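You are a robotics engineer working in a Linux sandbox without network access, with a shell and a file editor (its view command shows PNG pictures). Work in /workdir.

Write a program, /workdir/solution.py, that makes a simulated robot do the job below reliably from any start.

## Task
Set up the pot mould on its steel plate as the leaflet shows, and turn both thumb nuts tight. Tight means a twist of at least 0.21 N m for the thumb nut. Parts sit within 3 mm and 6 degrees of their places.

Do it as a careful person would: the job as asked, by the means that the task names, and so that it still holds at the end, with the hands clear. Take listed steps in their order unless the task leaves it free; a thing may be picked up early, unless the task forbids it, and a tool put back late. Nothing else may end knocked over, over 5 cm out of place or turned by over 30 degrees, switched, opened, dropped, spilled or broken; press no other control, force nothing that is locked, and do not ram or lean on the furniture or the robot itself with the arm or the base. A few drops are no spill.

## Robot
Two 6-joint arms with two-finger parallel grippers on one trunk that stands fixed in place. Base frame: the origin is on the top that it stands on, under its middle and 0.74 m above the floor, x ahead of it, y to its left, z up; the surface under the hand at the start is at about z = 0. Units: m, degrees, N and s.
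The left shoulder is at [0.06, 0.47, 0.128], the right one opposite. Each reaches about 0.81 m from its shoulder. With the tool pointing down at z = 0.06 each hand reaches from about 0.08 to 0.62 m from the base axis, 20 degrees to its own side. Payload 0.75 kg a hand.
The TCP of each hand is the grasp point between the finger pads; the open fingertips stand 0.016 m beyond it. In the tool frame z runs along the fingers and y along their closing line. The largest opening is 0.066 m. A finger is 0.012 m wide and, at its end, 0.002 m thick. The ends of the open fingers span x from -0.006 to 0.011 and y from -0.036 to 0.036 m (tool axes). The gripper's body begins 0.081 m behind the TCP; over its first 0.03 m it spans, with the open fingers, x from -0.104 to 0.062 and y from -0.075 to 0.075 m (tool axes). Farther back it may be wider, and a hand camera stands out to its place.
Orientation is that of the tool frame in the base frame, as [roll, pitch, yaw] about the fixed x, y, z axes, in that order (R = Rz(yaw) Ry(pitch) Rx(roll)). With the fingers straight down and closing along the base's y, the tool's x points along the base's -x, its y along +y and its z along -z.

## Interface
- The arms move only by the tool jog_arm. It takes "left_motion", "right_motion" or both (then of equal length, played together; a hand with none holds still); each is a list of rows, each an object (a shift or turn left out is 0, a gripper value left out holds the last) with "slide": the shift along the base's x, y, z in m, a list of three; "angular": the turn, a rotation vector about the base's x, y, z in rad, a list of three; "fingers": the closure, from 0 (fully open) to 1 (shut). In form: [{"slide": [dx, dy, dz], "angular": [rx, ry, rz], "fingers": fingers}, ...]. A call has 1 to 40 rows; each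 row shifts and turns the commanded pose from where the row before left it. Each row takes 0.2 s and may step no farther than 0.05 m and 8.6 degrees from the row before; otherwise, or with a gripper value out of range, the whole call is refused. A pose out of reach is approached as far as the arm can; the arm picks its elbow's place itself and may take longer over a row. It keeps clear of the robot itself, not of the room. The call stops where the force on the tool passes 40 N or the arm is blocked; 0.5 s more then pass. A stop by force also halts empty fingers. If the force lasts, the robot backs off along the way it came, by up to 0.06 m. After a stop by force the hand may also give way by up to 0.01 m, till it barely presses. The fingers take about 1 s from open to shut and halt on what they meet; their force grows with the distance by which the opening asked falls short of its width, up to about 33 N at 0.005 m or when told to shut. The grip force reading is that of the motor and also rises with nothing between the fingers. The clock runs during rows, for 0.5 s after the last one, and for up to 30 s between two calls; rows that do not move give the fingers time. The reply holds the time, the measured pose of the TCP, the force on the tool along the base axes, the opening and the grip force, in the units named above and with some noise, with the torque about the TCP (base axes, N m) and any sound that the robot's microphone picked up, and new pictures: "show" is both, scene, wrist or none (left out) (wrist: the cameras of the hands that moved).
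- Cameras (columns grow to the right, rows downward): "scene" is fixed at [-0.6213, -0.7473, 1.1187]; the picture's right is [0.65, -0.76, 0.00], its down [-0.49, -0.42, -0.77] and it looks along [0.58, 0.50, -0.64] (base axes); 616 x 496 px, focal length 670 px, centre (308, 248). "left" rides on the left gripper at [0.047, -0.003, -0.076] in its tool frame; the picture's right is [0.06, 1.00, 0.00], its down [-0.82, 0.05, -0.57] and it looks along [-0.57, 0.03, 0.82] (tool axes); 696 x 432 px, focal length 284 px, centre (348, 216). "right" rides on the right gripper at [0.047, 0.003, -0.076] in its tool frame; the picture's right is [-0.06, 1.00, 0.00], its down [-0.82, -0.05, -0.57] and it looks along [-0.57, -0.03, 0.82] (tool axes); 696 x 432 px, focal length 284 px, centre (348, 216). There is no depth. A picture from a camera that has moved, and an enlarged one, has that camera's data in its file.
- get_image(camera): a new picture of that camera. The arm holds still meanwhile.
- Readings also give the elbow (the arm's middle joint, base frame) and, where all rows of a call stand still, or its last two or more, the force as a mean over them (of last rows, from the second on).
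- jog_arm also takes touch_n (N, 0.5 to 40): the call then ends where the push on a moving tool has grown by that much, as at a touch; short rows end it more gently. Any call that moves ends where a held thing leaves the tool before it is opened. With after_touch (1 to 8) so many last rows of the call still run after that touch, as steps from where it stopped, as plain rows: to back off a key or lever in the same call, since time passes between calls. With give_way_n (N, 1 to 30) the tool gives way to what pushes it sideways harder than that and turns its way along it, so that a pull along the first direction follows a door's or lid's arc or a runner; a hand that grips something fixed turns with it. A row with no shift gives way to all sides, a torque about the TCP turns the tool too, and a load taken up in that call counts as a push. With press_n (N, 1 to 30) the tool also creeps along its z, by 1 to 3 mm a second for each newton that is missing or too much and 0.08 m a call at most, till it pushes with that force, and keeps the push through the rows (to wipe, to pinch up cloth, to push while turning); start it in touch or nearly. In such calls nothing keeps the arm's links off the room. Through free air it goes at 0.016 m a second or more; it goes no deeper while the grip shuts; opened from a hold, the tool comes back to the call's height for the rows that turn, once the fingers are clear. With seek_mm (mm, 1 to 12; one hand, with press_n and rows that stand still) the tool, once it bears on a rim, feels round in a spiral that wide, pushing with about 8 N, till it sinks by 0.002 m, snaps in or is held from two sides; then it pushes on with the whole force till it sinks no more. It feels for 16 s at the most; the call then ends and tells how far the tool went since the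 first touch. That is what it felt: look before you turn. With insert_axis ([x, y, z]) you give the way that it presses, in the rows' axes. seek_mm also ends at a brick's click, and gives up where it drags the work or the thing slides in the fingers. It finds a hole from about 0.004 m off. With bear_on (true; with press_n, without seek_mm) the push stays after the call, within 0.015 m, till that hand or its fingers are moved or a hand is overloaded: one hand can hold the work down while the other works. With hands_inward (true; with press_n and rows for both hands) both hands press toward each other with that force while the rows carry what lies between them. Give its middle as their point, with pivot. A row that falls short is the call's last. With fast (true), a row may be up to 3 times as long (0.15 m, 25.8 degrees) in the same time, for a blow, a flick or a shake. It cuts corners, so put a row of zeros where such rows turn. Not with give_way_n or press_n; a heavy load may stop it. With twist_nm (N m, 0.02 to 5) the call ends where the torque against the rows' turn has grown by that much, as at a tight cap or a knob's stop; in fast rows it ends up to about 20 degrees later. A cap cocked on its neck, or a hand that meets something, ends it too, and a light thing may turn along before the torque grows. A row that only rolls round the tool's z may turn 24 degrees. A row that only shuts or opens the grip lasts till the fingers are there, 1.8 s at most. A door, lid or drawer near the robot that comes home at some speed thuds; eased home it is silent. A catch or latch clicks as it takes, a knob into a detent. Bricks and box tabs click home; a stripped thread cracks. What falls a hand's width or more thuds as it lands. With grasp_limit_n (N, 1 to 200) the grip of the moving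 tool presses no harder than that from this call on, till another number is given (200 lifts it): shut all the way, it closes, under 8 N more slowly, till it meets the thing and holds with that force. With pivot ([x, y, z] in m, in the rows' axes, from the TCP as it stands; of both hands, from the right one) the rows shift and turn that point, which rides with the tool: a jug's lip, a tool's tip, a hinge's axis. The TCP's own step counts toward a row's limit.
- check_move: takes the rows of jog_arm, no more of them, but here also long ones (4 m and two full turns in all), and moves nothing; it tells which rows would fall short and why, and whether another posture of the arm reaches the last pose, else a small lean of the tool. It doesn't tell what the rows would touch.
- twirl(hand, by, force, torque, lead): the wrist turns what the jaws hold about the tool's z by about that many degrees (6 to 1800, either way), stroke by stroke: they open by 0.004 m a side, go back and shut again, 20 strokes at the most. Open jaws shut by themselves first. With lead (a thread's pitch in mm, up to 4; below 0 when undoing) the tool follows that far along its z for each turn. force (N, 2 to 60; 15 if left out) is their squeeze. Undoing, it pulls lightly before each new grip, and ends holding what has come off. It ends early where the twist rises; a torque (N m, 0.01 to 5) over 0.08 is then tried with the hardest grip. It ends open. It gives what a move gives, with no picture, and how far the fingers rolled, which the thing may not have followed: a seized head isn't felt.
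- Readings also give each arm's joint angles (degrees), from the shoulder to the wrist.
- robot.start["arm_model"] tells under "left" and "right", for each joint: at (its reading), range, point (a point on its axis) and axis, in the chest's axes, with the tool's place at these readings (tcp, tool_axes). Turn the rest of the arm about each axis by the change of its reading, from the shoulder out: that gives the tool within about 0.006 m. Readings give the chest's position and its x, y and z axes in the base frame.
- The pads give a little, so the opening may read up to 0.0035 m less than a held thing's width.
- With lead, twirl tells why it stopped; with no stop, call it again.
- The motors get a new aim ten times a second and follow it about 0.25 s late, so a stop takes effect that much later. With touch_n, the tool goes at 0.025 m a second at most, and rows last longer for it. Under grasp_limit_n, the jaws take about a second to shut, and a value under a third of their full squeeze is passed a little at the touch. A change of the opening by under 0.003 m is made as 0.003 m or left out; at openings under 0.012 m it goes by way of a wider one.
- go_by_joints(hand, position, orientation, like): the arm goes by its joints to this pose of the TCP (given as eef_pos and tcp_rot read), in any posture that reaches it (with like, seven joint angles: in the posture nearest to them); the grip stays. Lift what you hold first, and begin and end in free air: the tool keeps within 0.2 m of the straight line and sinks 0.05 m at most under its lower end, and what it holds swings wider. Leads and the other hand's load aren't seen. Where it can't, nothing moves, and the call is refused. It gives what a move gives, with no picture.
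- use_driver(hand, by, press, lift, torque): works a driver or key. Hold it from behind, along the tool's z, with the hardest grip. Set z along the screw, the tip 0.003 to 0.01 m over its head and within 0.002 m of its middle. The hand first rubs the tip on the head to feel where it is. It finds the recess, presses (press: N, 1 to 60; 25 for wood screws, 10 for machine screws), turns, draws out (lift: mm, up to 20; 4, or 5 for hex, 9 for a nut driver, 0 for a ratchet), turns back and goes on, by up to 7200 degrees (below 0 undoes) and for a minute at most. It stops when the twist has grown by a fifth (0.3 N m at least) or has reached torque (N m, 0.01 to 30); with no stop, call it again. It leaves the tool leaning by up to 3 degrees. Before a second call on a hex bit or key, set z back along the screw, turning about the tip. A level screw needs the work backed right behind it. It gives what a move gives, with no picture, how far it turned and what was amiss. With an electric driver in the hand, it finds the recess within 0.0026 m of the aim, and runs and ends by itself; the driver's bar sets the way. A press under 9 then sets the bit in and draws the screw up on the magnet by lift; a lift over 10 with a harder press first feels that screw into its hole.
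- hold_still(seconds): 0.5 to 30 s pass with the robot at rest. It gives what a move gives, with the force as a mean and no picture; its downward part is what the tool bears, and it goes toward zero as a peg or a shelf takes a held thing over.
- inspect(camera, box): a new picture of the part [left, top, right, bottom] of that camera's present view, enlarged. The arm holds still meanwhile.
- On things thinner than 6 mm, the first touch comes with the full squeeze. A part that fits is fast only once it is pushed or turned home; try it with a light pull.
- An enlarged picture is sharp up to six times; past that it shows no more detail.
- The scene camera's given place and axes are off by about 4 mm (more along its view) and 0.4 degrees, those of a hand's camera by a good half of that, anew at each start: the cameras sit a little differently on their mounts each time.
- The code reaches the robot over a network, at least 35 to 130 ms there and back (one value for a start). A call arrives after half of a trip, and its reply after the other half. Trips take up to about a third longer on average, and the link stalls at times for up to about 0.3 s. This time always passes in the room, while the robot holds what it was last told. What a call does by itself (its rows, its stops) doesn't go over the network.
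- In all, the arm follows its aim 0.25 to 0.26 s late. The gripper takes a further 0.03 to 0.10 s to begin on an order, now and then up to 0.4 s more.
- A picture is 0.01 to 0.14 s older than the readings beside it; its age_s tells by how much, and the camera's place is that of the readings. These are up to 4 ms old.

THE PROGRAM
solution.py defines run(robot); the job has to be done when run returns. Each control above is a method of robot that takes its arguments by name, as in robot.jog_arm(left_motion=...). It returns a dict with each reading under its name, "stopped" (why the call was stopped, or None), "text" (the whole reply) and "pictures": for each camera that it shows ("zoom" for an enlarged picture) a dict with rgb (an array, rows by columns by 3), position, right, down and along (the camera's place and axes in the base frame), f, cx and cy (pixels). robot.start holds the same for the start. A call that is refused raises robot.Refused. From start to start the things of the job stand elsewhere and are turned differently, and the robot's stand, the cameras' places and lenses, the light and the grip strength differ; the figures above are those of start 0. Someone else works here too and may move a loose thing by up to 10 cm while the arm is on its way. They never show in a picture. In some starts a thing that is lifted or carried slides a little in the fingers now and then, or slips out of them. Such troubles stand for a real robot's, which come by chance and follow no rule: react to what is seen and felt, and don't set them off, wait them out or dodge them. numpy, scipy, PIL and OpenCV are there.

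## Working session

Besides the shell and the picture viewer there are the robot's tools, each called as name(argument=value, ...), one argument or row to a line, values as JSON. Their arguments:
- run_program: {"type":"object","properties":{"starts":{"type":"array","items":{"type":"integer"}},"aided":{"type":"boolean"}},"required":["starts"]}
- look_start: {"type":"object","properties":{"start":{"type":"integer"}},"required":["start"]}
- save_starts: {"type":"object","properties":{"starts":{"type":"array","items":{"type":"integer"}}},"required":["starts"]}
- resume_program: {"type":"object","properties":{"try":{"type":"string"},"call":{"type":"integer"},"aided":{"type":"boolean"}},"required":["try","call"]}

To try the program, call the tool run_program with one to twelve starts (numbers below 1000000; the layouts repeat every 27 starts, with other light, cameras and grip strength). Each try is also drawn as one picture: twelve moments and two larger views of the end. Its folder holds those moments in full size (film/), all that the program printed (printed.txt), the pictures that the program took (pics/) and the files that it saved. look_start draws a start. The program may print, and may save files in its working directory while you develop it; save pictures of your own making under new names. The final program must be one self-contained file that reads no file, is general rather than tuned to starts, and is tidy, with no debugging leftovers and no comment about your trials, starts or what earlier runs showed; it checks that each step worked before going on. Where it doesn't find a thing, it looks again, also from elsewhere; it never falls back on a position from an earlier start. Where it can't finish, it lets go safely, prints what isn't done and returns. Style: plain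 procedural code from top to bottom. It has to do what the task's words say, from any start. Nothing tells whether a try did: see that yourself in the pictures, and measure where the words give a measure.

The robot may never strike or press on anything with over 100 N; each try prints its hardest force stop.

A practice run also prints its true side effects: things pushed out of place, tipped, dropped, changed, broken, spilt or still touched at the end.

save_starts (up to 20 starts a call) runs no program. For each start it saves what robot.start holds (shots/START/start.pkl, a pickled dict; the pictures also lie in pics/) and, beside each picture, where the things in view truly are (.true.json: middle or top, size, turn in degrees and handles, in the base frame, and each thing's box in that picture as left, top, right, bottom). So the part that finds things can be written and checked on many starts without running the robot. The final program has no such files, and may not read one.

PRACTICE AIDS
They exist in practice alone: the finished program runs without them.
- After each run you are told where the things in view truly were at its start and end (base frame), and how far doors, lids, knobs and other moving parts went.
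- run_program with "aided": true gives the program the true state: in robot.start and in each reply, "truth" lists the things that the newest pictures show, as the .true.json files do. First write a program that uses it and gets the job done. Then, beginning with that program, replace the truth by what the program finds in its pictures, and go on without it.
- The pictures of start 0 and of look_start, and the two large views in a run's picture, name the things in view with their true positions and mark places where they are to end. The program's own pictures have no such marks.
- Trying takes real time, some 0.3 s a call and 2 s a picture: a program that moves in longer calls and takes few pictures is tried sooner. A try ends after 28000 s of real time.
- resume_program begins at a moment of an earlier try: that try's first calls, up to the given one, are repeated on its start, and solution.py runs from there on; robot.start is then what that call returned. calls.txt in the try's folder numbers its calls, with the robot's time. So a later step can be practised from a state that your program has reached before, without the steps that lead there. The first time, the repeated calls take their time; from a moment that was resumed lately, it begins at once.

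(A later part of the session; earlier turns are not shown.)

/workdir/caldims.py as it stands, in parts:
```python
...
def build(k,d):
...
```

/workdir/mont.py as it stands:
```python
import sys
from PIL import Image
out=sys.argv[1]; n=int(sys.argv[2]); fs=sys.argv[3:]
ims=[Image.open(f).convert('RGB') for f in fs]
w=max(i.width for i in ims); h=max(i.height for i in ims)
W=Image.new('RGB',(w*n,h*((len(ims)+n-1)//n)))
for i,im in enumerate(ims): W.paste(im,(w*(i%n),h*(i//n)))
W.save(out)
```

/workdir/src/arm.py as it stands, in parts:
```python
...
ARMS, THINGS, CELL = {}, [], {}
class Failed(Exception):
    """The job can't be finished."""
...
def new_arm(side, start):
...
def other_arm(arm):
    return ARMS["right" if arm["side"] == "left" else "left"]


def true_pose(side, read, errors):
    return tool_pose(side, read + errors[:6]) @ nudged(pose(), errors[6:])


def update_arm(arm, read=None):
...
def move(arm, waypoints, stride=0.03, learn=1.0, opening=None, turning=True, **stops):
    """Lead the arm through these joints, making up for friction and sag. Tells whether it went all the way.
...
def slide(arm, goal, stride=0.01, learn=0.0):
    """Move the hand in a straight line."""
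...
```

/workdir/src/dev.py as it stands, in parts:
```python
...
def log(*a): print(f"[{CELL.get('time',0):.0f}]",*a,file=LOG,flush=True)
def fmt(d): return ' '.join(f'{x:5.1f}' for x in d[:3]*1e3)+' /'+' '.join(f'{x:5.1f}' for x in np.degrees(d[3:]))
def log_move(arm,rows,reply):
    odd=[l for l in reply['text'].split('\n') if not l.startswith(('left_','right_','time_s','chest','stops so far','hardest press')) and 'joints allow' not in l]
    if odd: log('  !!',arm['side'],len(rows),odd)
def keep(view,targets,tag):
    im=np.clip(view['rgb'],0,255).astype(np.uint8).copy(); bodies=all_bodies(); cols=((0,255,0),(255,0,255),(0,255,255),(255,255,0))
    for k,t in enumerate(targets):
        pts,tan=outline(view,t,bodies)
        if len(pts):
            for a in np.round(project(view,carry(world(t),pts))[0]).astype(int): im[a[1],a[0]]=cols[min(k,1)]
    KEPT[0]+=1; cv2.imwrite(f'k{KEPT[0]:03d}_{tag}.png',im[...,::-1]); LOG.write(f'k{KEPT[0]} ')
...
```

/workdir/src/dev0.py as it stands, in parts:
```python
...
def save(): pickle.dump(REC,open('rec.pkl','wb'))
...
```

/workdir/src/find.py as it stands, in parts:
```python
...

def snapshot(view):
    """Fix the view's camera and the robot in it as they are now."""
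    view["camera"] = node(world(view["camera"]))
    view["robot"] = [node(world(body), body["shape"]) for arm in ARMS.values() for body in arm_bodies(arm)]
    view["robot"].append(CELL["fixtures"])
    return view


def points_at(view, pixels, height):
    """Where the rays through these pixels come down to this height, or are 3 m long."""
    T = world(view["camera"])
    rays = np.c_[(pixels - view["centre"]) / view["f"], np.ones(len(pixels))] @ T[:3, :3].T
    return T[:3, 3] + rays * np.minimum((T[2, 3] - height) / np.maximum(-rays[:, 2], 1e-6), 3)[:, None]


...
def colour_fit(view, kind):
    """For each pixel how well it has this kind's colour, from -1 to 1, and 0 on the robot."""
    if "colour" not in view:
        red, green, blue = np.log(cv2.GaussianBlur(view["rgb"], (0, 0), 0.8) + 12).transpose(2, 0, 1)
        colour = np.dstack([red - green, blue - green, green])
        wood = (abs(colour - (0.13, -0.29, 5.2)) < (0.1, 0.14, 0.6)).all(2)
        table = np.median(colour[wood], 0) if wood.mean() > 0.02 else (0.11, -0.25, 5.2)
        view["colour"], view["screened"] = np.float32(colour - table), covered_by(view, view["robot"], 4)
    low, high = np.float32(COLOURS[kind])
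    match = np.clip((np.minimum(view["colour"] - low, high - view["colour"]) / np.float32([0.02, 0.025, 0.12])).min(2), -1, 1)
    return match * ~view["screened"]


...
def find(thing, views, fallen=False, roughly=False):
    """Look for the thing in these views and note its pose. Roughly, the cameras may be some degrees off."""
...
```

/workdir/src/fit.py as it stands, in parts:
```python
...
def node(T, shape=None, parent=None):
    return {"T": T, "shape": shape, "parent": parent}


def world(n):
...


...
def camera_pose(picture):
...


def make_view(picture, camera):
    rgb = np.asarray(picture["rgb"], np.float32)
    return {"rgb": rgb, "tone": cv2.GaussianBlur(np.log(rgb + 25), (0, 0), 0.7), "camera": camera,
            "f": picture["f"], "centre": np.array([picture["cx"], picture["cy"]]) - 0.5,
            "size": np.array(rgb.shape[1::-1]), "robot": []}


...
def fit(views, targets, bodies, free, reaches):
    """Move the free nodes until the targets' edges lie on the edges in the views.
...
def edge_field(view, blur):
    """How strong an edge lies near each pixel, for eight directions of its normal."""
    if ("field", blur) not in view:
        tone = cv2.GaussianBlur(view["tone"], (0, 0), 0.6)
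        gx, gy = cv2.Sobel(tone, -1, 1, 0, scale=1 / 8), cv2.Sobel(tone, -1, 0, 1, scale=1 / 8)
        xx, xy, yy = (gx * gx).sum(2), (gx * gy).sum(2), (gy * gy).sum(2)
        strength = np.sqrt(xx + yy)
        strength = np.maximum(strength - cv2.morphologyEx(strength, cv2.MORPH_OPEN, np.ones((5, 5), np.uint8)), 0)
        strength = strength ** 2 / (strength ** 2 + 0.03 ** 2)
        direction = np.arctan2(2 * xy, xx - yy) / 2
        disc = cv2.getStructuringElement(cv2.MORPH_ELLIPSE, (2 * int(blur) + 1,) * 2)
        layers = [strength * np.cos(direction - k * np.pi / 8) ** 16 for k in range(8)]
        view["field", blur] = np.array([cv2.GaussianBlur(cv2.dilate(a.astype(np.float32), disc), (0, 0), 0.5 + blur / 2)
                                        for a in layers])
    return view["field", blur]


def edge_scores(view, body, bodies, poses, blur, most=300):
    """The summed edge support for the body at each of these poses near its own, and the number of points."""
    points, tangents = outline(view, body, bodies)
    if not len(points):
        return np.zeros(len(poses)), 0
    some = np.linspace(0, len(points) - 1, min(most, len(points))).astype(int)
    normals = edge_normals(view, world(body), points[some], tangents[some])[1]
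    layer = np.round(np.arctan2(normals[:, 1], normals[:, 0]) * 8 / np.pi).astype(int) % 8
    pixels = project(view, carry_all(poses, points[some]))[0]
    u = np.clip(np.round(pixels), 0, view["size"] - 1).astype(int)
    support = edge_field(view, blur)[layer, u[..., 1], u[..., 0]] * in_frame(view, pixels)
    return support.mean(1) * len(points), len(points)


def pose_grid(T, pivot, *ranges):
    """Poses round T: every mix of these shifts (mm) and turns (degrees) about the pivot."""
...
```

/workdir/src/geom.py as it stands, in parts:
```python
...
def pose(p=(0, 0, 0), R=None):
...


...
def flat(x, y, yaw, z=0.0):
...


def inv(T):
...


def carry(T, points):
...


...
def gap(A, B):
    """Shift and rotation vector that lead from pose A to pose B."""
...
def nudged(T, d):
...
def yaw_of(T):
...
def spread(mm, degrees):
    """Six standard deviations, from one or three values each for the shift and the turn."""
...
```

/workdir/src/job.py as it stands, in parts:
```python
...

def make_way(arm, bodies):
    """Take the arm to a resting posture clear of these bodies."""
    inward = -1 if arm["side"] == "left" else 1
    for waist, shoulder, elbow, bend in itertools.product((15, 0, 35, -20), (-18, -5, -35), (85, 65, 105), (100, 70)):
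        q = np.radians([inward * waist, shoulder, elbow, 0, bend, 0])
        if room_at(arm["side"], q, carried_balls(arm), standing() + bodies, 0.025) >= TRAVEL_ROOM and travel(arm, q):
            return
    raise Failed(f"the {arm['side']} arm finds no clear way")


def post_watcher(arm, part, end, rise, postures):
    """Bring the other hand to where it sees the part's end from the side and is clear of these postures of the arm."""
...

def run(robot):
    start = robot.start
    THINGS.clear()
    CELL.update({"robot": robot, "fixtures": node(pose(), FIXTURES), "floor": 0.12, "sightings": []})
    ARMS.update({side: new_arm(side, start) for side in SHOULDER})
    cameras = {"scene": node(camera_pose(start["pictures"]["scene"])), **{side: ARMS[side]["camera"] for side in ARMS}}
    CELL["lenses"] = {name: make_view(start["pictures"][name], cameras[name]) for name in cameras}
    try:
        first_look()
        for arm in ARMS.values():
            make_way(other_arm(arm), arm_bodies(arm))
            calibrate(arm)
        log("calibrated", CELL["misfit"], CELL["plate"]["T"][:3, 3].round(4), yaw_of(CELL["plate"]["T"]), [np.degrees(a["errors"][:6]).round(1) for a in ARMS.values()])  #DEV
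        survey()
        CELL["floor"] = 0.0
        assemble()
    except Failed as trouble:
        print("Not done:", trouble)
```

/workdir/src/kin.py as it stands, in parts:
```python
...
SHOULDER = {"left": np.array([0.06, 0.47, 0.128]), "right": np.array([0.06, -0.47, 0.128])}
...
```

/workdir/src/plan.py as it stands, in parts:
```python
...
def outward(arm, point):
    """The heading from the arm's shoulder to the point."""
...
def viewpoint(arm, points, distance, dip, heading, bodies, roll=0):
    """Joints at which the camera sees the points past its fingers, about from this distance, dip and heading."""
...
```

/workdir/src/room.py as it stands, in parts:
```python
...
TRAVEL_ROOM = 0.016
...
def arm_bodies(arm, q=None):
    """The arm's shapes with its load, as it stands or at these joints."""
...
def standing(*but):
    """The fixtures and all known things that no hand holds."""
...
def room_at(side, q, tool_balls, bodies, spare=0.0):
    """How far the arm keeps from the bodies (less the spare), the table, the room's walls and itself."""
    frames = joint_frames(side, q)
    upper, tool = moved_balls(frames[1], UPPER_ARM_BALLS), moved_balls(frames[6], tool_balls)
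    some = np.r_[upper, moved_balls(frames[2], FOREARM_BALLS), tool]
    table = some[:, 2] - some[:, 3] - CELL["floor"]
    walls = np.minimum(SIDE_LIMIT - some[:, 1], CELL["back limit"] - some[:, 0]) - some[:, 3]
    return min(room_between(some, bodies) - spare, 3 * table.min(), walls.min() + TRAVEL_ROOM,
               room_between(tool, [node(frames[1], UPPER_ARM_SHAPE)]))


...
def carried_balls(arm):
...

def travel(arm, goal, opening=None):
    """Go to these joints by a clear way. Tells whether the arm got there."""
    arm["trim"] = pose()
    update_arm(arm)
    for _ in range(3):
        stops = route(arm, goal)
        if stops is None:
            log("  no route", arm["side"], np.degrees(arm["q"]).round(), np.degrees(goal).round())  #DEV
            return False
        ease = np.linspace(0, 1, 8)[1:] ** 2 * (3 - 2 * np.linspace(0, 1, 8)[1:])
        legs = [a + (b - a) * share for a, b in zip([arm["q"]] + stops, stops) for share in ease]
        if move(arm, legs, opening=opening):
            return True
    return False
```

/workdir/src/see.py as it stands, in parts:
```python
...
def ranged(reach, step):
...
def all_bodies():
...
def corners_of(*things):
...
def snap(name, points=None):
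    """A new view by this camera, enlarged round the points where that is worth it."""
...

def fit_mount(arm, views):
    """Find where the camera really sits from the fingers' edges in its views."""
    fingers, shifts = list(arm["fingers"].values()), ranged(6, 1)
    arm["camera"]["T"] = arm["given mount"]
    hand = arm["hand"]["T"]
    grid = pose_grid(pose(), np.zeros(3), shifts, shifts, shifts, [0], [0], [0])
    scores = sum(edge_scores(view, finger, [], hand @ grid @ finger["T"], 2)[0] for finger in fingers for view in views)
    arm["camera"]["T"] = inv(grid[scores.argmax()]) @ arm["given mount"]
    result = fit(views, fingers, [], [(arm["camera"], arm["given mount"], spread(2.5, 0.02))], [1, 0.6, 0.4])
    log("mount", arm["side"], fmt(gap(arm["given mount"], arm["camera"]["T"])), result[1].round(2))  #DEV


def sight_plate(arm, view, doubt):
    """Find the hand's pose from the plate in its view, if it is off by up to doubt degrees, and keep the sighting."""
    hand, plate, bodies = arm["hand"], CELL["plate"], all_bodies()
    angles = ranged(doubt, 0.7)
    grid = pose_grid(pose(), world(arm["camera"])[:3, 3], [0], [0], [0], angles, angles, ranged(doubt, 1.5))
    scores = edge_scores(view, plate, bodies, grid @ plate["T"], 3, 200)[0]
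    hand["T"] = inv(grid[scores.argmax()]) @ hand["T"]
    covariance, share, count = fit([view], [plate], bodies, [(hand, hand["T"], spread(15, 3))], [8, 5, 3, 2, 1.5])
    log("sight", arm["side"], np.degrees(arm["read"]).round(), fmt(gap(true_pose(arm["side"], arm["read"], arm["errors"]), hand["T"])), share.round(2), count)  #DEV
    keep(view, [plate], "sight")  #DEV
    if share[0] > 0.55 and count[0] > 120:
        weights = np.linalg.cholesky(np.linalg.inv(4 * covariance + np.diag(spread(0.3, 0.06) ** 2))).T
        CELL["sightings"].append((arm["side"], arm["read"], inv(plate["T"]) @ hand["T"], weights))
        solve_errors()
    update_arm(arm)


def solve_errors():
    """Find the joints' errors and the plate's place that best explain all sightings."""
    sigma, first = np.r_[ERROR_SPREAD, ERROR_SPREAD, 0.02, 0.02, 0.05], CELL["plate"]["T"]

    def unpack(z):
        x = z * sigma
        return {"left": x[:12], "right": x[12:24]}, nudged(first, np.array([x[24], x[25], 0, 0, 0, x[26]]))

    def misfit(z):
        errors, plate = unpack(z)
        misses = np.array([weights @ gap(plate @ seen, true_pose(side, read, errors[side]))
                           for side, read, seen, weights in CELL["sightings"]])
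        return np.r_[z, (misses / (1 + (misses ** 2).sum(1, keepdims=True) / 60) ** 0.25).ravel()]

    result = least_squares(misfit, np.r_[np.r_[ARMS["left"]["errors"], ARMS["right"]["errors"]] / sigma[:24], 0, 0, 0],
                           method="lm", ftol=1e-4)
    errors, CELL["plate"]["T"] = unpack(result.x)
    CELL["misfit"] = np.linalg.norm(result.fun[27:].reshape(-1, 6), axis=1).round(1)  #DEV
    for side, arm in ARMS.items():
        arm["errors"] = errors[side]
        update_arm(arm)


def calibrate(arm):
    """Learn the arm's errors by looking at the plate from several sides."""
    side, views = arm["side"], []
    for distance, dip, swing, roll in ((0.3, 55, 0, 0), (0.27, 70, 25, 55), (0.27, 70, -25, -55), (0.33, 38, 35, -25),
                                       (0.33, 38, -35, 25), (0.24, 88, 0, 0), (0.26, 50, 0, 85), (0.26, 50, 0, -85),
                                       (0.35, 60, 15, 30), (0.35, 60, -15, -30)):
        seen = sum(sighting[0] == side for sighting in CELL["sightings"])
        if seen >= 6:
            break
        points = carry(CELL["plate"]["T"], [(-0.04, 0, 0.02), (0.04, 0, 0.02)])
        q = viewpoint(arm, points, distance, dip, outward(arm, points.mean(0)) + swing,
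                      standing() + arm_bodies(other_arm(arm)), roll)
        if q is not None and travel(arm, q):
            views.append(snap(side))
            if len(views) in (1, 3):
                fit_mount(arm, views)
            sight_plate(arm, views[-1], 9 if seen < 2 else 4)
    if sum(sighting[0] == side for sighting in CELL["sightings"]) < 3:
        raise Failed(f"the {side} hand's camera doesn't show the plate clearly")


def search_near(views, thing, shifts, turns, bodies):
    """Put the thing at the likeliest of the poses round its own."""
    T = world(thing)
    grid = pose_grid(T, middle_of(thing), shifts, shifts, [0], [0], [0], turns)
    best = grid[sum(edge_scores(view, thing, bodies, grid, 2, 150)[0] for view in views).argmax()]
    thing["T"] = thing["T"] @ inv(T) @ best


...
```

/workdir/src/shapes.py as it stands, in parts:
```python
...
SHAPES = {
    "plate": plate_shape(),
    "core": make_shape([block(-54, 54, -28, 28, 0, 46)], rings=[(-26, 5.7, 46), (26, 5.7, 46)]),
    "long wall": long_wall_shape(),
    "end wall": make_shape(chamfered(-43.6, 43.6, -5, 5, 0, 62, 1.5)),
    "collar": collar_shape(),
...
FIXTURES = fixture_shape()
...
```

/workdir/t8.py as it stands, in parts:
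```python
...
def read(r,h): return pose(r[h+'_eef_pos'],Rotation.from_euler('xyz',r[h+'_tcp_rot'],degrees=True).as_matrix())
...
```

View /workdir/start0/pics/000_scene.png

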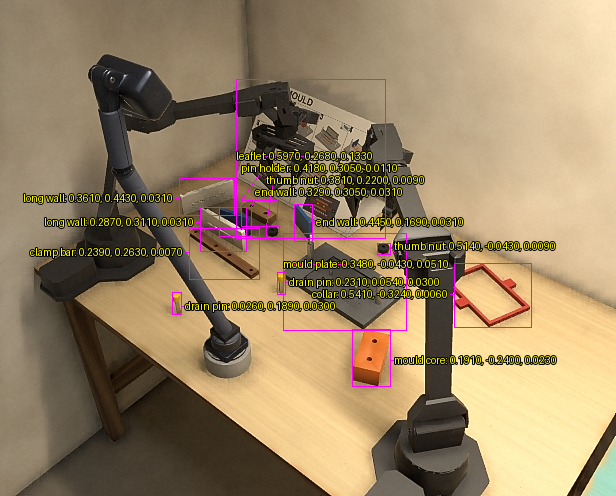

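```bash
cd /workdir && cat > t15.py <<'E'
import json,numpy as np,pickle
A={}
for s in range(27):
    for t in json.load(open(f'shots/{s}/pics/000_scene.true.json'))['things']: A.setdefault(t['name'],[]).append(t['centre'][:2]+[t['yaw']])
for k,v in A.items(): v=np.array(v); print(k,len(v),v.min(0),v.max(0))
P=np.array([np.r_[json.load(open(f'shots/{s}/pics/000_scene.json'))['position'],json.load(open(f'shots/{s}/pics/000_scene.json'))['f']] for s in range(27)]); print(P.min(0),P.max(0))
H=np.array([np.r_[(st:=pickle.load(open(f'shots/{s}/start.pkl','rb')))['left_eef_pos'],st['right_eef_pos']] for s in range(27)]); print(H.min(0),H.max(0))
E
python3 t15.py; rm -f v/a.png; python3 - <<'E'
from PIL import Image
ims=[Image.open(f'/workdir/shots/{s}/pics/000_scene.png').convert('RGB').resize((411,331)) for s in (2,6,12,16,20,22)]
W=Image.new('RGB',(411*3,331*2))
for i,im in enumerate(ims): W.paste(im,(411*(i%3),331*(i//3)))
W.save('/workdir/v/a.png')
E
```

```text
mould plate 27 [ 1.82e-01 -9.60e-02 -1.12e+02] [4.78e-01 6.00e-03 9.40e+01]
mould core 27 [ 1.20e-02 -3.70e-01 -1.56e+02] [ 5.22e-01 -9.30e-02  1.31e+02]
long wall 54 [-1.06e-01  1.80e-02 -1.72e+02] [  0.408   0.477 164.   ]
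end wall 54 [ 8.40e-02  6.10e-02 -1.24e+02] [  0.469   0.372 -60.   ]
collar 27 [   0.296   -0.399 -179.   ] [  0.582  -0.247 133.   ]
clamp bar 27 [  -0.128   -0.27  -112.   ] [  0.283   0.263 113.   ]
drain pin 54 [-4.50e-02 -3.90e-02 -1.78e+02] [  0.521   0.449 173.   ]
thumb nut 54 [-4.80e-02 -1.93e-01 -1.76e+02] [  0.565   0.465 172.   ]
pin holder 27 [  0.218   0.305 -90.   ] [  0.468   0.355 -90.   ]
leaflet 27 [  0.365   0.209 -94.   ] [  0.651   0.372 -89.   ]
[ -0.627   -1.3693   0.6425 233.5   ] [3.6200e-02 2.8820e-01 1.4837e+00 6.8140e+02]
[ 0.2645  0.071   0.2515  0.2875 -0.237   0.2505] [ 0.3481  0.2324  0.3179  0.3466 -0.0371  0.2813]
```

View /workdir/v/a.png

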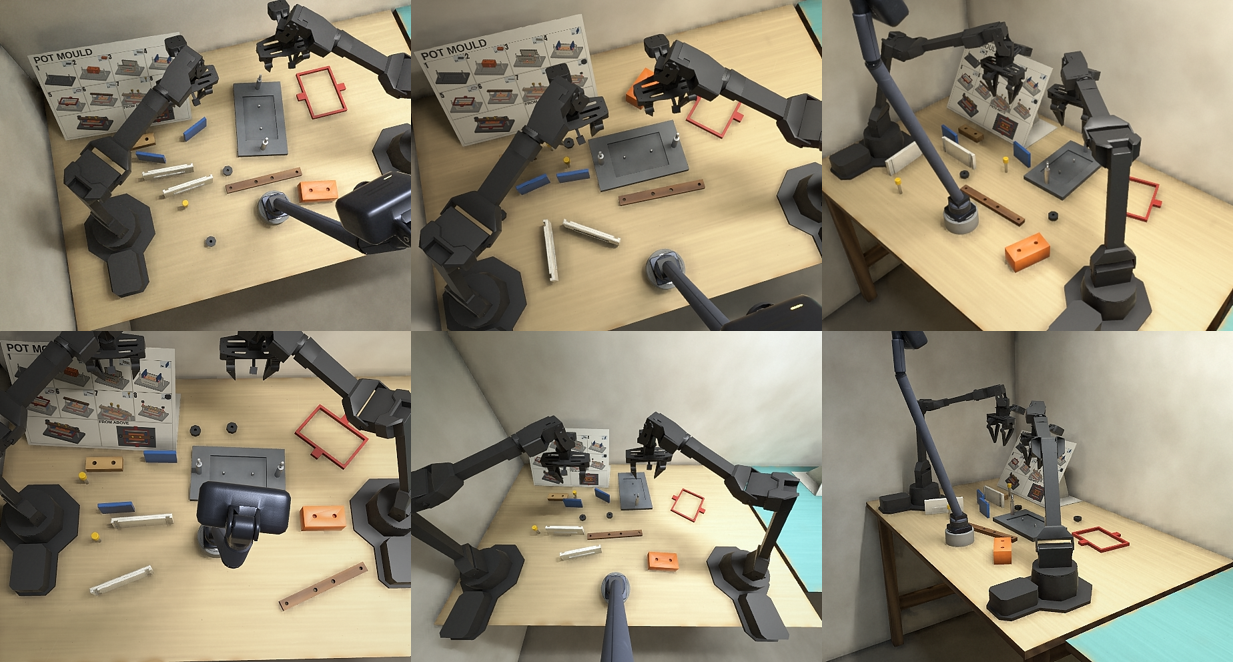

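```bash
cd /workdir
python3 - <<'E'
import re
def sub(f,a,b,n=1):
    s=open(f).read(); assert s.count(a)>=1,(f,a); open(f,'w').write(s.replace(a,b) if n==0 else s.replace(a,b,n))
sub('src/fit.py','''    rgb = np.asarray(picture["rgb"], np.float32)
    return {"rgb": rgb, "tone": cv2.GaussianBlur(np.log(rgb + 25), (0, 0), 0.7), "camera": camera,''','''    rgb = np.asarray(picture["rgb"], np.uint8)
    return {"rgb": rgb, "tone": cv2.GaussianBlur(np.log(np.float32(rgb) + 25), (0, 0), 0.7), "camera": camera,''')
sub('src/fit.py','''        view["field", blur] = np.array([cv2.GaussianBlur(cv2.dilate(a.astype(np.float32), disc), (0, 0), 0.5 + blur / 2)
                                        for a in layers])''','''        view["field", blur] = np.array([cv2.GaussianBlur(cv2.dilate(np.uint8(255 * a), disc), (0, 0), 0.5 + blur / 2)
                                        for a in layers])''')
sub('src/fit.py','return support.mean(1) * len(points), len(points)','return support.mean(1) / 255 * len(points), len(points)')
sub('src/find.py','cv2.GaussianBlur(view["rgb"], (0, 0), 0.8)','cv2.GaussianBlur(np.float32(view["rgb"]), (0, 0), 0.8)')
s=open('src/find.py').read()
a=s.index('def snapshot'); b=s.index('def points_at'); s=s[:a]+s[b:]; open('src/find.py','w').write(s)
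sub('src/see.py','''def fit_mount(''','''def snapshot(view, anchor=None):
    """A copy of the view, with its camera and the robot in it fixed as they are now, or tied to the anchor."""
    frame = pose() if anchor is None else inv(world(anchor))
    robot = [node(frame @ world(body), body["shape"], anchor) for arm in ARMS.values() for body in arm_bodies(arm)]
    return dict(view, camera=node(frame @ world(view["camera"]), None, anchor), robot=robot + [CELL["fixtures"]])


def fit_mount(''')
s=open('src/see.py').read()
a=s.index('def sight_plate'); b=s.index('def solve_errors')
s=s[:a]+'''def sight_plate(arm, view, doubt):
    """Find the hand's pose from the plate in its view, if it is off by up to doubt degrees, and keep the sighting.

    Gives the view, tied to the plate, in a list that is empty if the plate wasn't seen."""
    hand, plate, bodies, views = arm["hand"], CELL["plate"], all_bodies(), []
    angles = ranged(doubt, 0.7)
    grid = pose_grid(pose(), world(arm["camera"])[:3, 3], [0], [0], [0], angles, angles, ranged(doubt, 1.5))
    scores = edge_scores(view, plate, bodies, grid @ plate["T"], 3, 200)[0]
    hand["T"] = inv(grid[scores.argmax()]) @ hand["T"]
    covariance, share, count = fit([view], [plate], bodies, [(hand, hand["T"], spread(15, 3))], [8, 5, 3, 2, 1.5])
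    log("sight", arm["side"], np.degrees(arm["read"]).round(), fmt(gap(true_pose(arm["side"], arm["read"], arm["errors"]), hand["T"])), share.round(2), count)  #DEV
    keep(view, [plate], "sight")  #DEV
    if share[0] > 0.55 and count[0] > 120:
        weights = np.linalg.cholesky(np.linalg.inv(4 * covariance + np.diag(spread(0.3, 0.06) ** 2))).T
        CELL["sightings"].append((arm["side"], arm["read"], inv(plate["T"]) @ hand["T"], weights))
        views.append(snapshot(view, plate))
        solve_errors()
    update_arm(arm)
    return views


'''+s[b:]
a=s.index('def calibrate'); b=s.index('def search_near')
s=s[:a]+'''def sightings_by(arm):
    return sum(sighting[0] == arm["side"] for sighting in CELL["sightings"])


def calibrate(arm):
    """Learn the arm's errors by looking at the plate from several sides. Gives the views."""
    shots, views = [], []
    for distance, dip, swing, roll in ((0.27, 70, 25, 55), (0.27, 70, -25, -55), (0.33, 38, 35, -25), (0.33, 38, -35, 25),
                                       (0.24, 88, 0, 0), (0.3, 55, 0, 0), (0.26, 50, 0, 85), (0.26, 50, 0, -85),
                                       (0.35, 60, 15, 30), (0.35, 60, -15, -30)):
        if len(views) >= 5:
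            break
        points = carry(CELL["plate"]["T"], [(-0.04, 0, 0.02), (0.04, 0, 0.02)])
        q = viewpoint(arm, points, distance, dip, outward(arm, points.mean(0)) + swing,
                      standing() + arm_bodies(other_arm(arm)), roll)
        if q is not None and travel(arm, q):
            shots.append(snap(arm["side"]))
            if len(shots) == 2:
                fit_mount(arm, shots)
            views += sight_plate(arm, shots[-1], 9 if sightings_by(arm) < 2 else 4)
    if len(views) < 3:
        raise Failed(f"the {arm['side']} hand's camera doesn't show the plate clearly")
    return views


'''+s[b:]
open('src/see.py','w').write(s)
sub('src/job.py','''def make_way(arm, bodies):
    """Take the arm to a resting posture clear of these bodies."""
    inward = -1 if arm["side"] == "left" else 1
    for waist, shoulder, elbow, bend in itertools.product((15, 0, 35, -20), (-18, -5, -35), (85, 65, 105), (100, 70)):
        q = np.radians([inward * waist, shoulder, elbow, 0, bend, 0])
        if room_at(arm["side"], q, carried_balls(arm), standing() + bodies, 0.025) >= TRAVEL_ROOM and travel(arm, q):
            return
    raise Failed(f"the {arm['side']} arm finds no clear way")


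''','')
open('src/room.py','a').write('''

def raised(arm, inward, shoulder=-18, elbow=85, bend=105):
    """The joints of a posture high over the table, swung inward by this many degrees."""
    return np.radians([-inward if arm["side"] == "left" else inward, shoulder, elbow, 0, bend, 0])


def make_way(arm, bodies):
    """Take the arm to a resting posture clear of these bodies."""
    for angles in itertools.product((15, 0, 35, -20), (-18, -5, -35), (85, 65, 105), (105, 70)):
        q = raised(arm, *angles)
        if room_at(arm["side"], q, carried_balls(arm), standing() + bodies, 0.025) >= TRAVEL_ROOM and travel(arm, q):
            return
    raise Failed(f"the {arm['side']} arm finds no clear way")
''')
open('src/survey.py','w').write('''# ---------------------------------------------------------------- getting to know the table

KINDS = ("plate", "leaflet", "collar", "core", "end wall", "end wall", "bar", "holder", "long wall", "long wall",
         "pin", "pin", "nut", "nut")
TABLE = np.array([(x, y, z) for x in (-0.15, 0.65) for y in (-0.45, 0.55) for z in (0, 0.1)])
OVER_ALL, OVER_PARTS = 0.28, 0.12


def first_look():
    """Find the plate and the leaflet with the hands high over everything. Gives the views."""
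    plate, leaflet = THINGS[:2]
    views = []
    for arm in ARMS.values():
        rise = max(OVER_ALL + 0.06 - arm["hand"]["T"][2, 3], 0.02)
        slide(arm, nudged(arm["hand"]["T"], np.array([-0.03, 0, rise, 0, 0, 0])), 0.02, learn=1.0)
    for inward in (40, 65, 15, 85):
        arrived = [arm for arm in ARMS.values() if travel(arm, raised(arm, inward))]
        scene, shots = snapshot(snap("scene", TABLE)), [snap(arm["side"]) for arm in arrived]
        for arm, shot in zip(arrived, shots):
            fit_mount(arm, [shot])
        for view in [scene] + [snapshot(shot) for shot in shots]:
            if CELL["sightings"] or find(plate, [view], roughly=view is not scene):
                views += [view for arm, shot in zip(arrived, shots) for view in sight_plate(arm, shot, 9)]
            if CELL["sightings"]:
                break
        views.append(scene)
        if CELL["sightings"] and find_leaflet(leaflet, views):
            CELL["back limit"], CELL["floor"] = corners_of(leaflet)[:, 0].max(), OVER_PARTS
            return views
    raise Failed("the plate and the leaflet can't be made out")
''')
s=open('src/job.py').read()
a=s.index('def run(robot)')
s=s[:a]+'''def run(robot):
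    start = robot.start
    THINGS[:] = [dict(node(None, SHAPES[kind]), kind=kind) for kind in KINDS]
    CELL.update({"robot": robot, "fixtures": node(pose(), FIXTURES), "plate": THINGS[0], "sightings": [],
                 "floor": OVER_ALL, "back limit": 0.9})
    ARMS.update({side: new_arm(side, start) for side in SHOULDER})
    cameras = {"scene": node(camera_pose(start["pictures"]["scene"])), **{side: ARMS[side]["camera"] for side in ARMS}}
    CELL["lenses"] = {name: make_view(start["pictures"][name], cameras[name]) for name in cameras}
    try:
        views = first_look()
        for arm in ARMS.values():
            make_way(other_arm(arm), arm_bodies(arm))
            views += calibrate(arm)
        log("calibrated", CELL["misfit"], CELL["plate"]["T"][:3, 3].round(4), yaw_of(CELL["plate"]["T"]), [np.degrees(a["errors"][:6]).round(1) for a in ARMS.values()])  #DEV
        survey(views)
        assemble()
    except Failed as trouble:
        print("Not done:", trouble)
        log("FAILED", trouble)  #DEV
'''
open('src/job.py','w').write(s)
open('src/e9.py','w').write('''
def dump(views,name):
    out=[dict(png=cv2.imencode('.png',v['rgb'])[1],f=v['f'],cx=v['centre'][0]+.5,cy=v['centre'][1]+.5,T=world(v['camera']),robot=[(world(b),b['shape']) for b in v['robot']]) for v in views]
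    pickle.dump((out,CELL['plate']['T']),open(name,'wb'))
def find_leaflet(leaflet,views):
    dump(views,'first.pkl')
    t=[t for t in CELL['robot'].start['truth'] if t['name']=='leaflet'][0]; leaflet['T']=flat(*t['centre'][:2],t['yaw']); return True
def survey(views):
    make_way(ARMS['right'],arm_bodies(ARMS['left']))
    dump(views+[snapshot(snap('scene',TABLE))],'views.pkl')
def assemble(): pass
''')
E
cat > build.sh <<'E'
#!/bin/bash
# build.sh dev|final|eN [runs/NNN_startS call]
cd /workdir/src
ALL="head.py geom.py fit.py shapes.py kin.py arm.py room.py plan.py see.py find.py survey.py job.py"
case $1 in
 dev) cat $ALL dev.py > ../solution.py;;
 final) python3 - $ALL > ../solution.py <<'P'
import sys
print("\n\n\n".join("".join(l for l in open(f) if not l.rstrip().endswith("#DEV")).strip("\n") for f in sys.argv[1:]))
P
 ;;
 *) cat $ALL dev.py $1.py > ../solution.py;;
esac
[ -n "$2" ] && echo "RESUME=('$2',$3)" >> ../solution.py
python3 -m py_compile ../solution.py
E
./build.sh e9
```

```text
(no output)
```

run_program(
  starts=[16,20,22],
  aided=true,
)

```text
start 16: the program ran to its end; ended at 2 s after 1 calls; force stops 0; side effects: none; picture: runs/018_start16/film.png
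truly, at the start (base frame, m): mould plate middle [0.182, -0.065, 0.051], turned -93.0 degrees; mould core middle [0.046, -0.282, 0.023], turned -90.0 degrees; long wall middle [-0.106, 0.24, 0.031], turned 110.0 degrees; end wall middle [0.084, 0.262, 0.031], turned -87.0 degrees; long wall middle [0.048, 0.192, 0.031], turned 94.0 degrees; end wall middle [0.229, 0.147, 0.031], turned -92.0 degrees; collar middle [0.296, -0.339, 0.006], turned 48.0 degrees; clamp bar middle [-0.128, -0.27, 0.007], turned 113.0 degrees; drain pin middle [0.002, 0.309, 0.03], turned 101.0 degrees; drain pin middle [0.168, 0.353, 0.03], turned 135.0 degrees; thumb nut middle [0.317, 0.051, 0.009], turned 136.0 degrees; thumb nut middle [0.325, -0.054, 0.009], turned 51.0 degrees; leaflet middle [0.365, 0.309, 0.133], turned -94.0 degrees; pin holder middle [0.218, 0.305, 0.011], turned -90.0 degrees
truly, at the end (base frame, m): mould plate middle [0.182, -0.065, 0.051], turned -93.0 degrees; mould core middle [0.046, -0.282, 0.023], turned -90.0 degrees; long wall middle [-0.106, 0.24, 0.031], turned 110.0 degrees; end wall middle [0.084, 0.262, 0.031], turned -87.0 degrees; long wall middle [0.048, 0.192, 0.031], turned 94.0 degrees; end wall middle [0.229, 0.147, 0.031], turned -92.0 degrees; collar middle [0.296, -0.339, 0.006], turned 48.0 degrees; clamp bar middle [-0.128, -0.27, 0.007], turned 113.0 degrees; drain pin middle [0.002, 0.309, 0.03], turned 101.0 degrees; drain pin middle [0.168, 0.353, 0.03], turned 135.0 degrees; thumb nut middle [0.317, 0.051, 0.009], turned 136.0 degrees; thumb nut middle [0.325, -0.054, 0.009], turned 51.0 degrees; leaflet middle [0.365, 0.309, 0.133], turned -94.0 degrees; pin holder middle [0.218, 0.305, 0.011], turned -90.0 degrees
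Not done: a pose is out of reach

start 20: the program ran to its end; ended at 9 s after 6 calls; force stops 0; side effects: none; picture: runs/018_start20/film.png
truly, at the start (base frame, m): mould plate middle [0.478, -0.096, 0.051], turned 3.0 degrees; mould core middle [0.094, -0.182, 0.023], turned 87.0 degrees; long wall middle [0.216, 0.22, 0.031], turned -90.0 degrees; end wall middle [0.366, 0.214, 0.031], turned -92.0 degrees; long wall middle [0.121, 0.136, 0.031], turned -78.0 degrees; end wall middle [0.416, 0.072, 0.031], turned -122.0 degrees; collar middle [0.384, -0.371, 0.006], turned -34.0 degrees; clamp bar middle [0.212, 0.004, 0.007], turned -85.0 degrees; drain pin middle [0.416, 0.21, 0.03], turned 137.0 degrees; drain pin middle [0.219, 0.346, 0.03], turned -147.0 degrees; thumb nut middle [0.309, 0.031, 0.009], turned -113.0 degrees; thumb nut middle [0.295, 0.159, 0.009], turned 8.0 degrees; pin holder middle [0.418, 0.305, 0.011], turned -90.0 degrees; leaflet middle [0.595, 0.25, 0.133], turned -92.0 degrees
truly, at the end (base frame, m): mould plate middle [0.478, -0.096, 0.051], turned 3.0 degrees; mould core middle [0.094, -0.182, 0.023], turned 87.0 degrees; long wall middle [0.216, 0.22, 0.031], turned -90.0 degrees; end wall middle [0.366, 0.214, 0.031], turned -92.0 degrees; long wall middle [0.121, 0.136, 0.031], turned -78.0 degrees; end wall middle [0.416, 0.072, 0.031], turned -122.0 degrees; collar middle [0.384, -0.371, 0.006], turned -34.0 degrees; clamp bar middle [0.212, 0.004, 0.007], turned -85.0 degrees; drain pin middle [0.416, 0.21, 0.03], turned 137.0 degrees; drain pin middle [0.219, 0.346, 0.03], turned -147.0 degrees; thumb nut middle [0.309, 0.031, 0.009], turned -113.0 degrees; thumb nut middle [0.295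, 0.159, 0.009], turned 8.0 degrees; pin holder middle [0.418, 0.305, 0.011], turned -90.0 degrees; leaflet middle [0.595, 0.25, 0.133], turned -92.0 degrees
Not done: the plate and the leaflet can't be made out

start 22: the program ran to its end; ended at 2 s after 1 calls; force stops 0; side effects: none; picture: runs/018_start22/film.png
truly, at the start (base frame, m): mould plate middle [0.28, -0.019, 0.051], turned -87.0 degrees; mould core middle [0.058, -0.196, 0.023], turned 59.0 degrees; long wall middle [0.309, 0.297, 0.031], turned 91.0 degrees; end wall middle [0.243, 0.298, 0.031], turned -103.0 degrees; long wall middle [0.078, 0.305, 0.031], turned -19.0 degrees; end wall middle [0.201, 0.187, 0.031], turned -97.0 degrees; collar middle [0.408, -0.274, 0.006], turned -96.0 degrees; clamp bar middle [0.118, 0.0, 0.007], turned -71.0 degrees; drain pin middle [0.066, 0.225, 0.03], turned 98.0 degrees; drain pin middle [0.415, 0.339, 0.03], turned 154.0 degrees; thumb nut middle [0.346, 0.158, 0.009], turned -24.0 degrees; thumb nut middle [0.464, -0.087, 0.009], turned 49.0 degrees; pin holder middle [0.368, 0.355, 0.011], turned -90.0 degrees; leaflet middle [0.544, 0.3, 0.133], turned -90.0 degrees
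truly, at the end (base frame, m): mould plate middle [0.28, -0.019, 0.051], turned -87.0 degrees; mould core middle [0.058, -0.196, 0.023], turned 59.0 degrees; long wall middle [0.309, 0.297, 0.031], turned 91.0 degrees; end wall middle [0.243, 0.298, 0.031], turned -103.0 degrees; long wall middle [0.078, 0.305, 0.031], turned -19.0 degrees; end wall middle [0.201, 0.187, 0.031], turned -97.0 degrees; collar middle [0.408, -0.274, 0.006], turned -96.0 degrees; clamp bar middle [0.118, 0.0, 0.007], turned -71.0 degrees; drain pin middle [0.066, 0.225, 0.03], turned 98.0 degrees; drain pin middle [0.415, 0.339, 0.03], turned 154.0 degrees; thumb nut middle [0.346, 0.158, 0.009], turned -24.0 degrees; thumb nut middle [0.464, -0.087, 0.009], turned 49.0 degrees; pin holder middle [0.368, 0.355, 0.011], turned -90.0 degrees; leaflet middle [0.544, 0.3, 0.133], turned -90.0 degrees
Not done: a pose is out of reach
```

```bash
cd /workdir && cut -c1-150 runs/018_start20/log.txt | head -40; ls runs/018_start20 runs/018_start20/pics | head -60; rm -f v/a.png; python3 mont.py v/a.png 2 $(ls runs/018_start20/pics/*.png | head -7 | tail -4)
```

```text
[2]   !! left 7 ['head pan, tilt: [0.2, 51.9]']
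[4]   !! right 7 ['right hand out of reach, approached as far as the arm can: row 6 (row 6: joint 5 at its end (1 is at the shoulder); short by 0.007 
[4]   no route left [-54.   9.  56.   0. 115. -54.] [-40. -18.  85.   0. 105.   0.]
[4]   no route right [ 56.  29.  26.   0. 124.  55.] [ 40. -18.  85.   0. 105.   0.]
[4]    likely plate [278.1 305.  131.7 145.2  59.7  81.8  52.6  62.8  59.   55. ] [0.92 1.01 0.98 0.98 0.55 0.64 1.28 1.39 1.3  1.16]
[4]     try plate 477.0 -91.0  -0.0 /  0.0   0.0   3.2 0.81 159.0 [0.97]
[4]   no route left [-54.   9.  56.   0. 115. -54.] [-65. -18.  85.   0. 105.   0.]
[4]   no route right [ 56.  29.  26.   0. 124.  55.] [ 65. -18.  85.   0. 105.   0.]
[4]    likely plate [301.1 304.2 103.2 129.3  86.4  57.5  81.   45.7  52.   57.6] [0.99 1.01 0.68 1.   0.53 1.41 0.73 1.31 1.2  1.2 ]
[4]     try plate 477.0 -91.1  -0.0 /  0.0   0.0   3.2 0.81 159.0 [0.97]
[4]   no route left [-54.   9.  56.   0. 115. -54.] [-15. -18.  85.   0. 105.   0.]
[4]   no route right [ 56.  29.  26.   0. 124.  55.] [ 15. -18.  85.   0. 105.   0.]
[4]    likely plate [305.7 326.8 127.3 124.4  58.3  64.9  74.7  60.4  56.3  79.5] [1.01 1.03 0.75 0.96 1.31 1.12 1.26 1.37 0.47 0.72]
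[4]     try plate 476.8 -91.5   0.0 / -0.0   0.0 -177.0 0.81 159.0 [0.77]
[4]   no route left [-54.   9.  56.   0. 115. -54.] [-85. -18.  85.   0. 105.   0.]
[4]   no route right [ 56.  29.  26.   0. 124.  55.] [ 85. -18.  85.   0. 105.   0.]
[4]    likely plate [325.8 292.5 147.1 122.4  67.7  89.8  50.8  60.8  57.  105.2] [1.03 0.97 1.02 0.95 1.44 0.54 1.2  1.25 1.17 0.67]
[4]     try plate 477.0 -93.5   0.0 / -0.0  -0.0 -179.8 0.59 143.0 [0.81]
[4] FAILED the plate and the leaflet can't be made out
[4] END real 9 cpu 6
runs/018_start20:
calls.txt
film
film.png
log.txt
pics
printed.txt
solution.py

runs/018_start20/pics:
000_left.json
000_left.png
000_right.json
000_right.png
000_scene.json
000_scene.png
003_scene.json
003_scene.png
004_scene.json
004_scene.png
005_scene.json
005_scene.png
006_scene.json
006_scene.png
```

View /workdir/v/a.png

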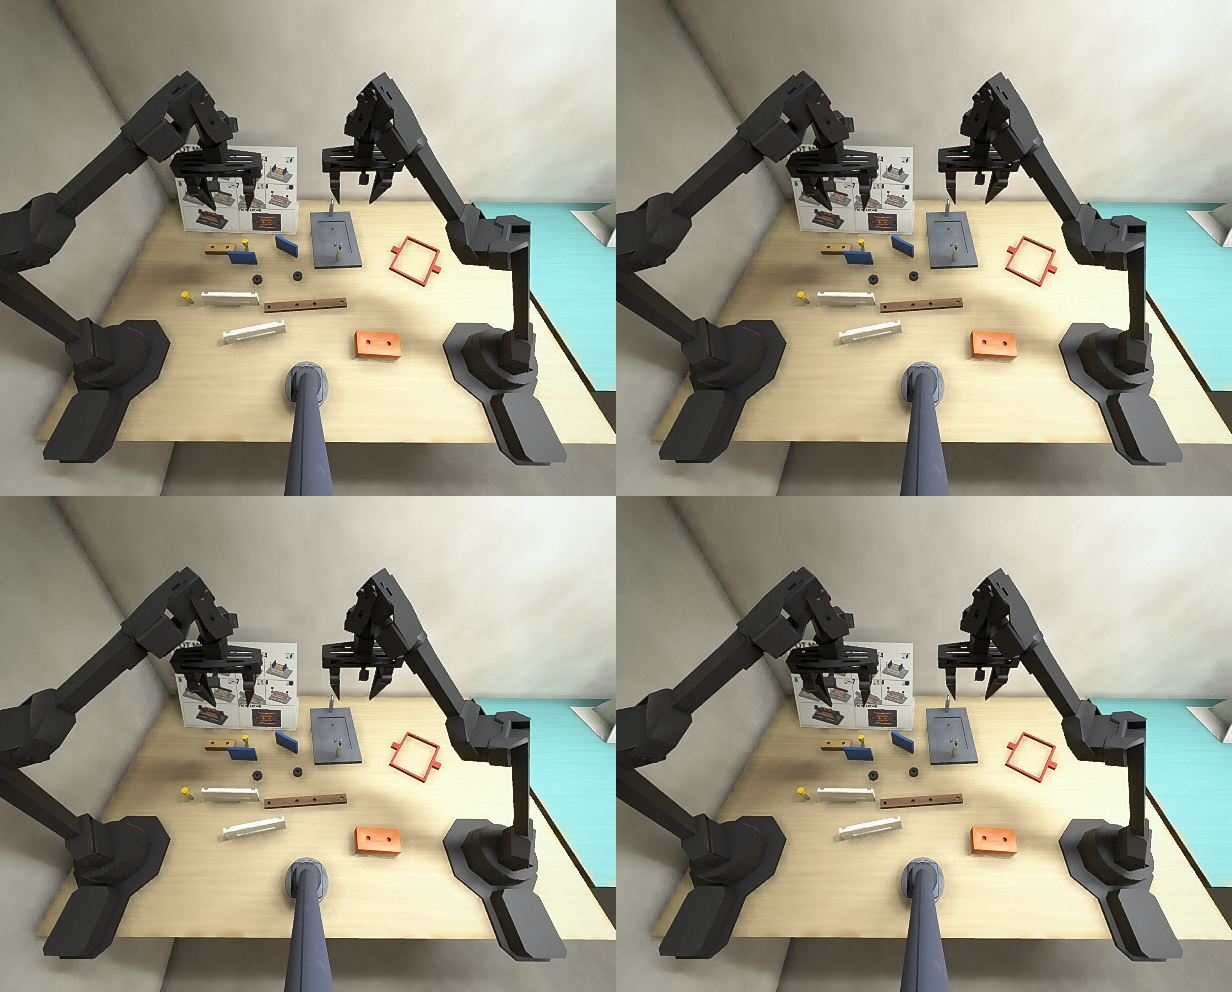

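```bash
cd /workdir && cat runs/018_start20/pics/000_scene.json runs/018_start20/pics/006_scene.json; cat > ed.py <<'E'
def sub(f,a,b,n=1):
    f='/workdir/src/'+f; s=open(f).read(); assert s.count(a)>=1,(f,a); open(f,'w').write(s.replace(a,b) if n==0 else s.replace(a,b,n))
def redef(f,name,text):
    "replace a top-level def"
    import re
    f='/workdir/src/'+f; s=open(f).read(); a=s.index(f'def {name}('); m=re.search(r'\n\n\n(?=\S)',s[a:]); b=a+m.start() if m else len(s.rstrip('\n'))
    open(f,'w').write(s[:a]+text.strip('\n')+s[b:] if text.strip() else s[:a].rstrip('\n')+s[b:])
E
python3 - <<'E'
from ed import *
sub('room.py','table = some[:, 2] - some[:, 3] - CELL["floor"]','table = (some[:, 2] - some[:, 3])[len(upper):] - CELL["floor"]')
sub('survey.py','''        rise = max(OVER_ALL + 0.06 - arm["hand"]["T"][2, 3], 0.02)
        slide(arm, nudged(arm["hand"]["T"], np.array([-0.03, 0, rise, 0, 0, 0])), 0.02, learn=1.0)
''','''        drawn_in = np.where([0, 1, 1, 0, 1, 0], raised(arm, 0), arm["q"])
        move(arm, eased(arm["q"], drawn_in))
''')
sub('room.py','''        ease = np.linspace(0, 1, 8)[1:] ** 2 * (3 - 2 * np.linspace(0, 1, 8)[1:])
        legs = [a + (b - a) * share for a, b in zip([arm["q"]] + stops, stops) for share in ease]
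        if move(arm, legs, opening=opening):''','''        if move(arm, [q for a, b in zip([arm["q"]] + stops, stops) for q in eased(a, b)], opening=opening):''')
sub('room.py','''def travel(''','''def eased(a, b):
    return [a + (b - a) * t * t * (3 - 2 * t) for t in np.linspace(0, 1, 8)[1:]]


def travel(''')
sub('dev.py',"'hardest press')","'hardest press','head pan')")
E
./build.sh e9
```

```text
{"position": [-0.084, 0.0003, 0.6607], "right": [0.0038, -1.0, 0.0], "down": [-0.7865, -0.003, -0.6176], "along": [0.6176, 0.0024, -0.7865], "f": 233.5, "cx": 308.0, "cy": 248.0, "age_s": 0.025}{"position": [-0.084, 0.0003, 0.6607], "right": [0.0038, -1.0, 0.0], "down": [-0.7865, -0.003, -0.6176], "along": [0.6176, 0.0024, -0.7865], "f": 233.5, "cx": 308.0, "cy": 248.0, "age_s": 0.038}
```

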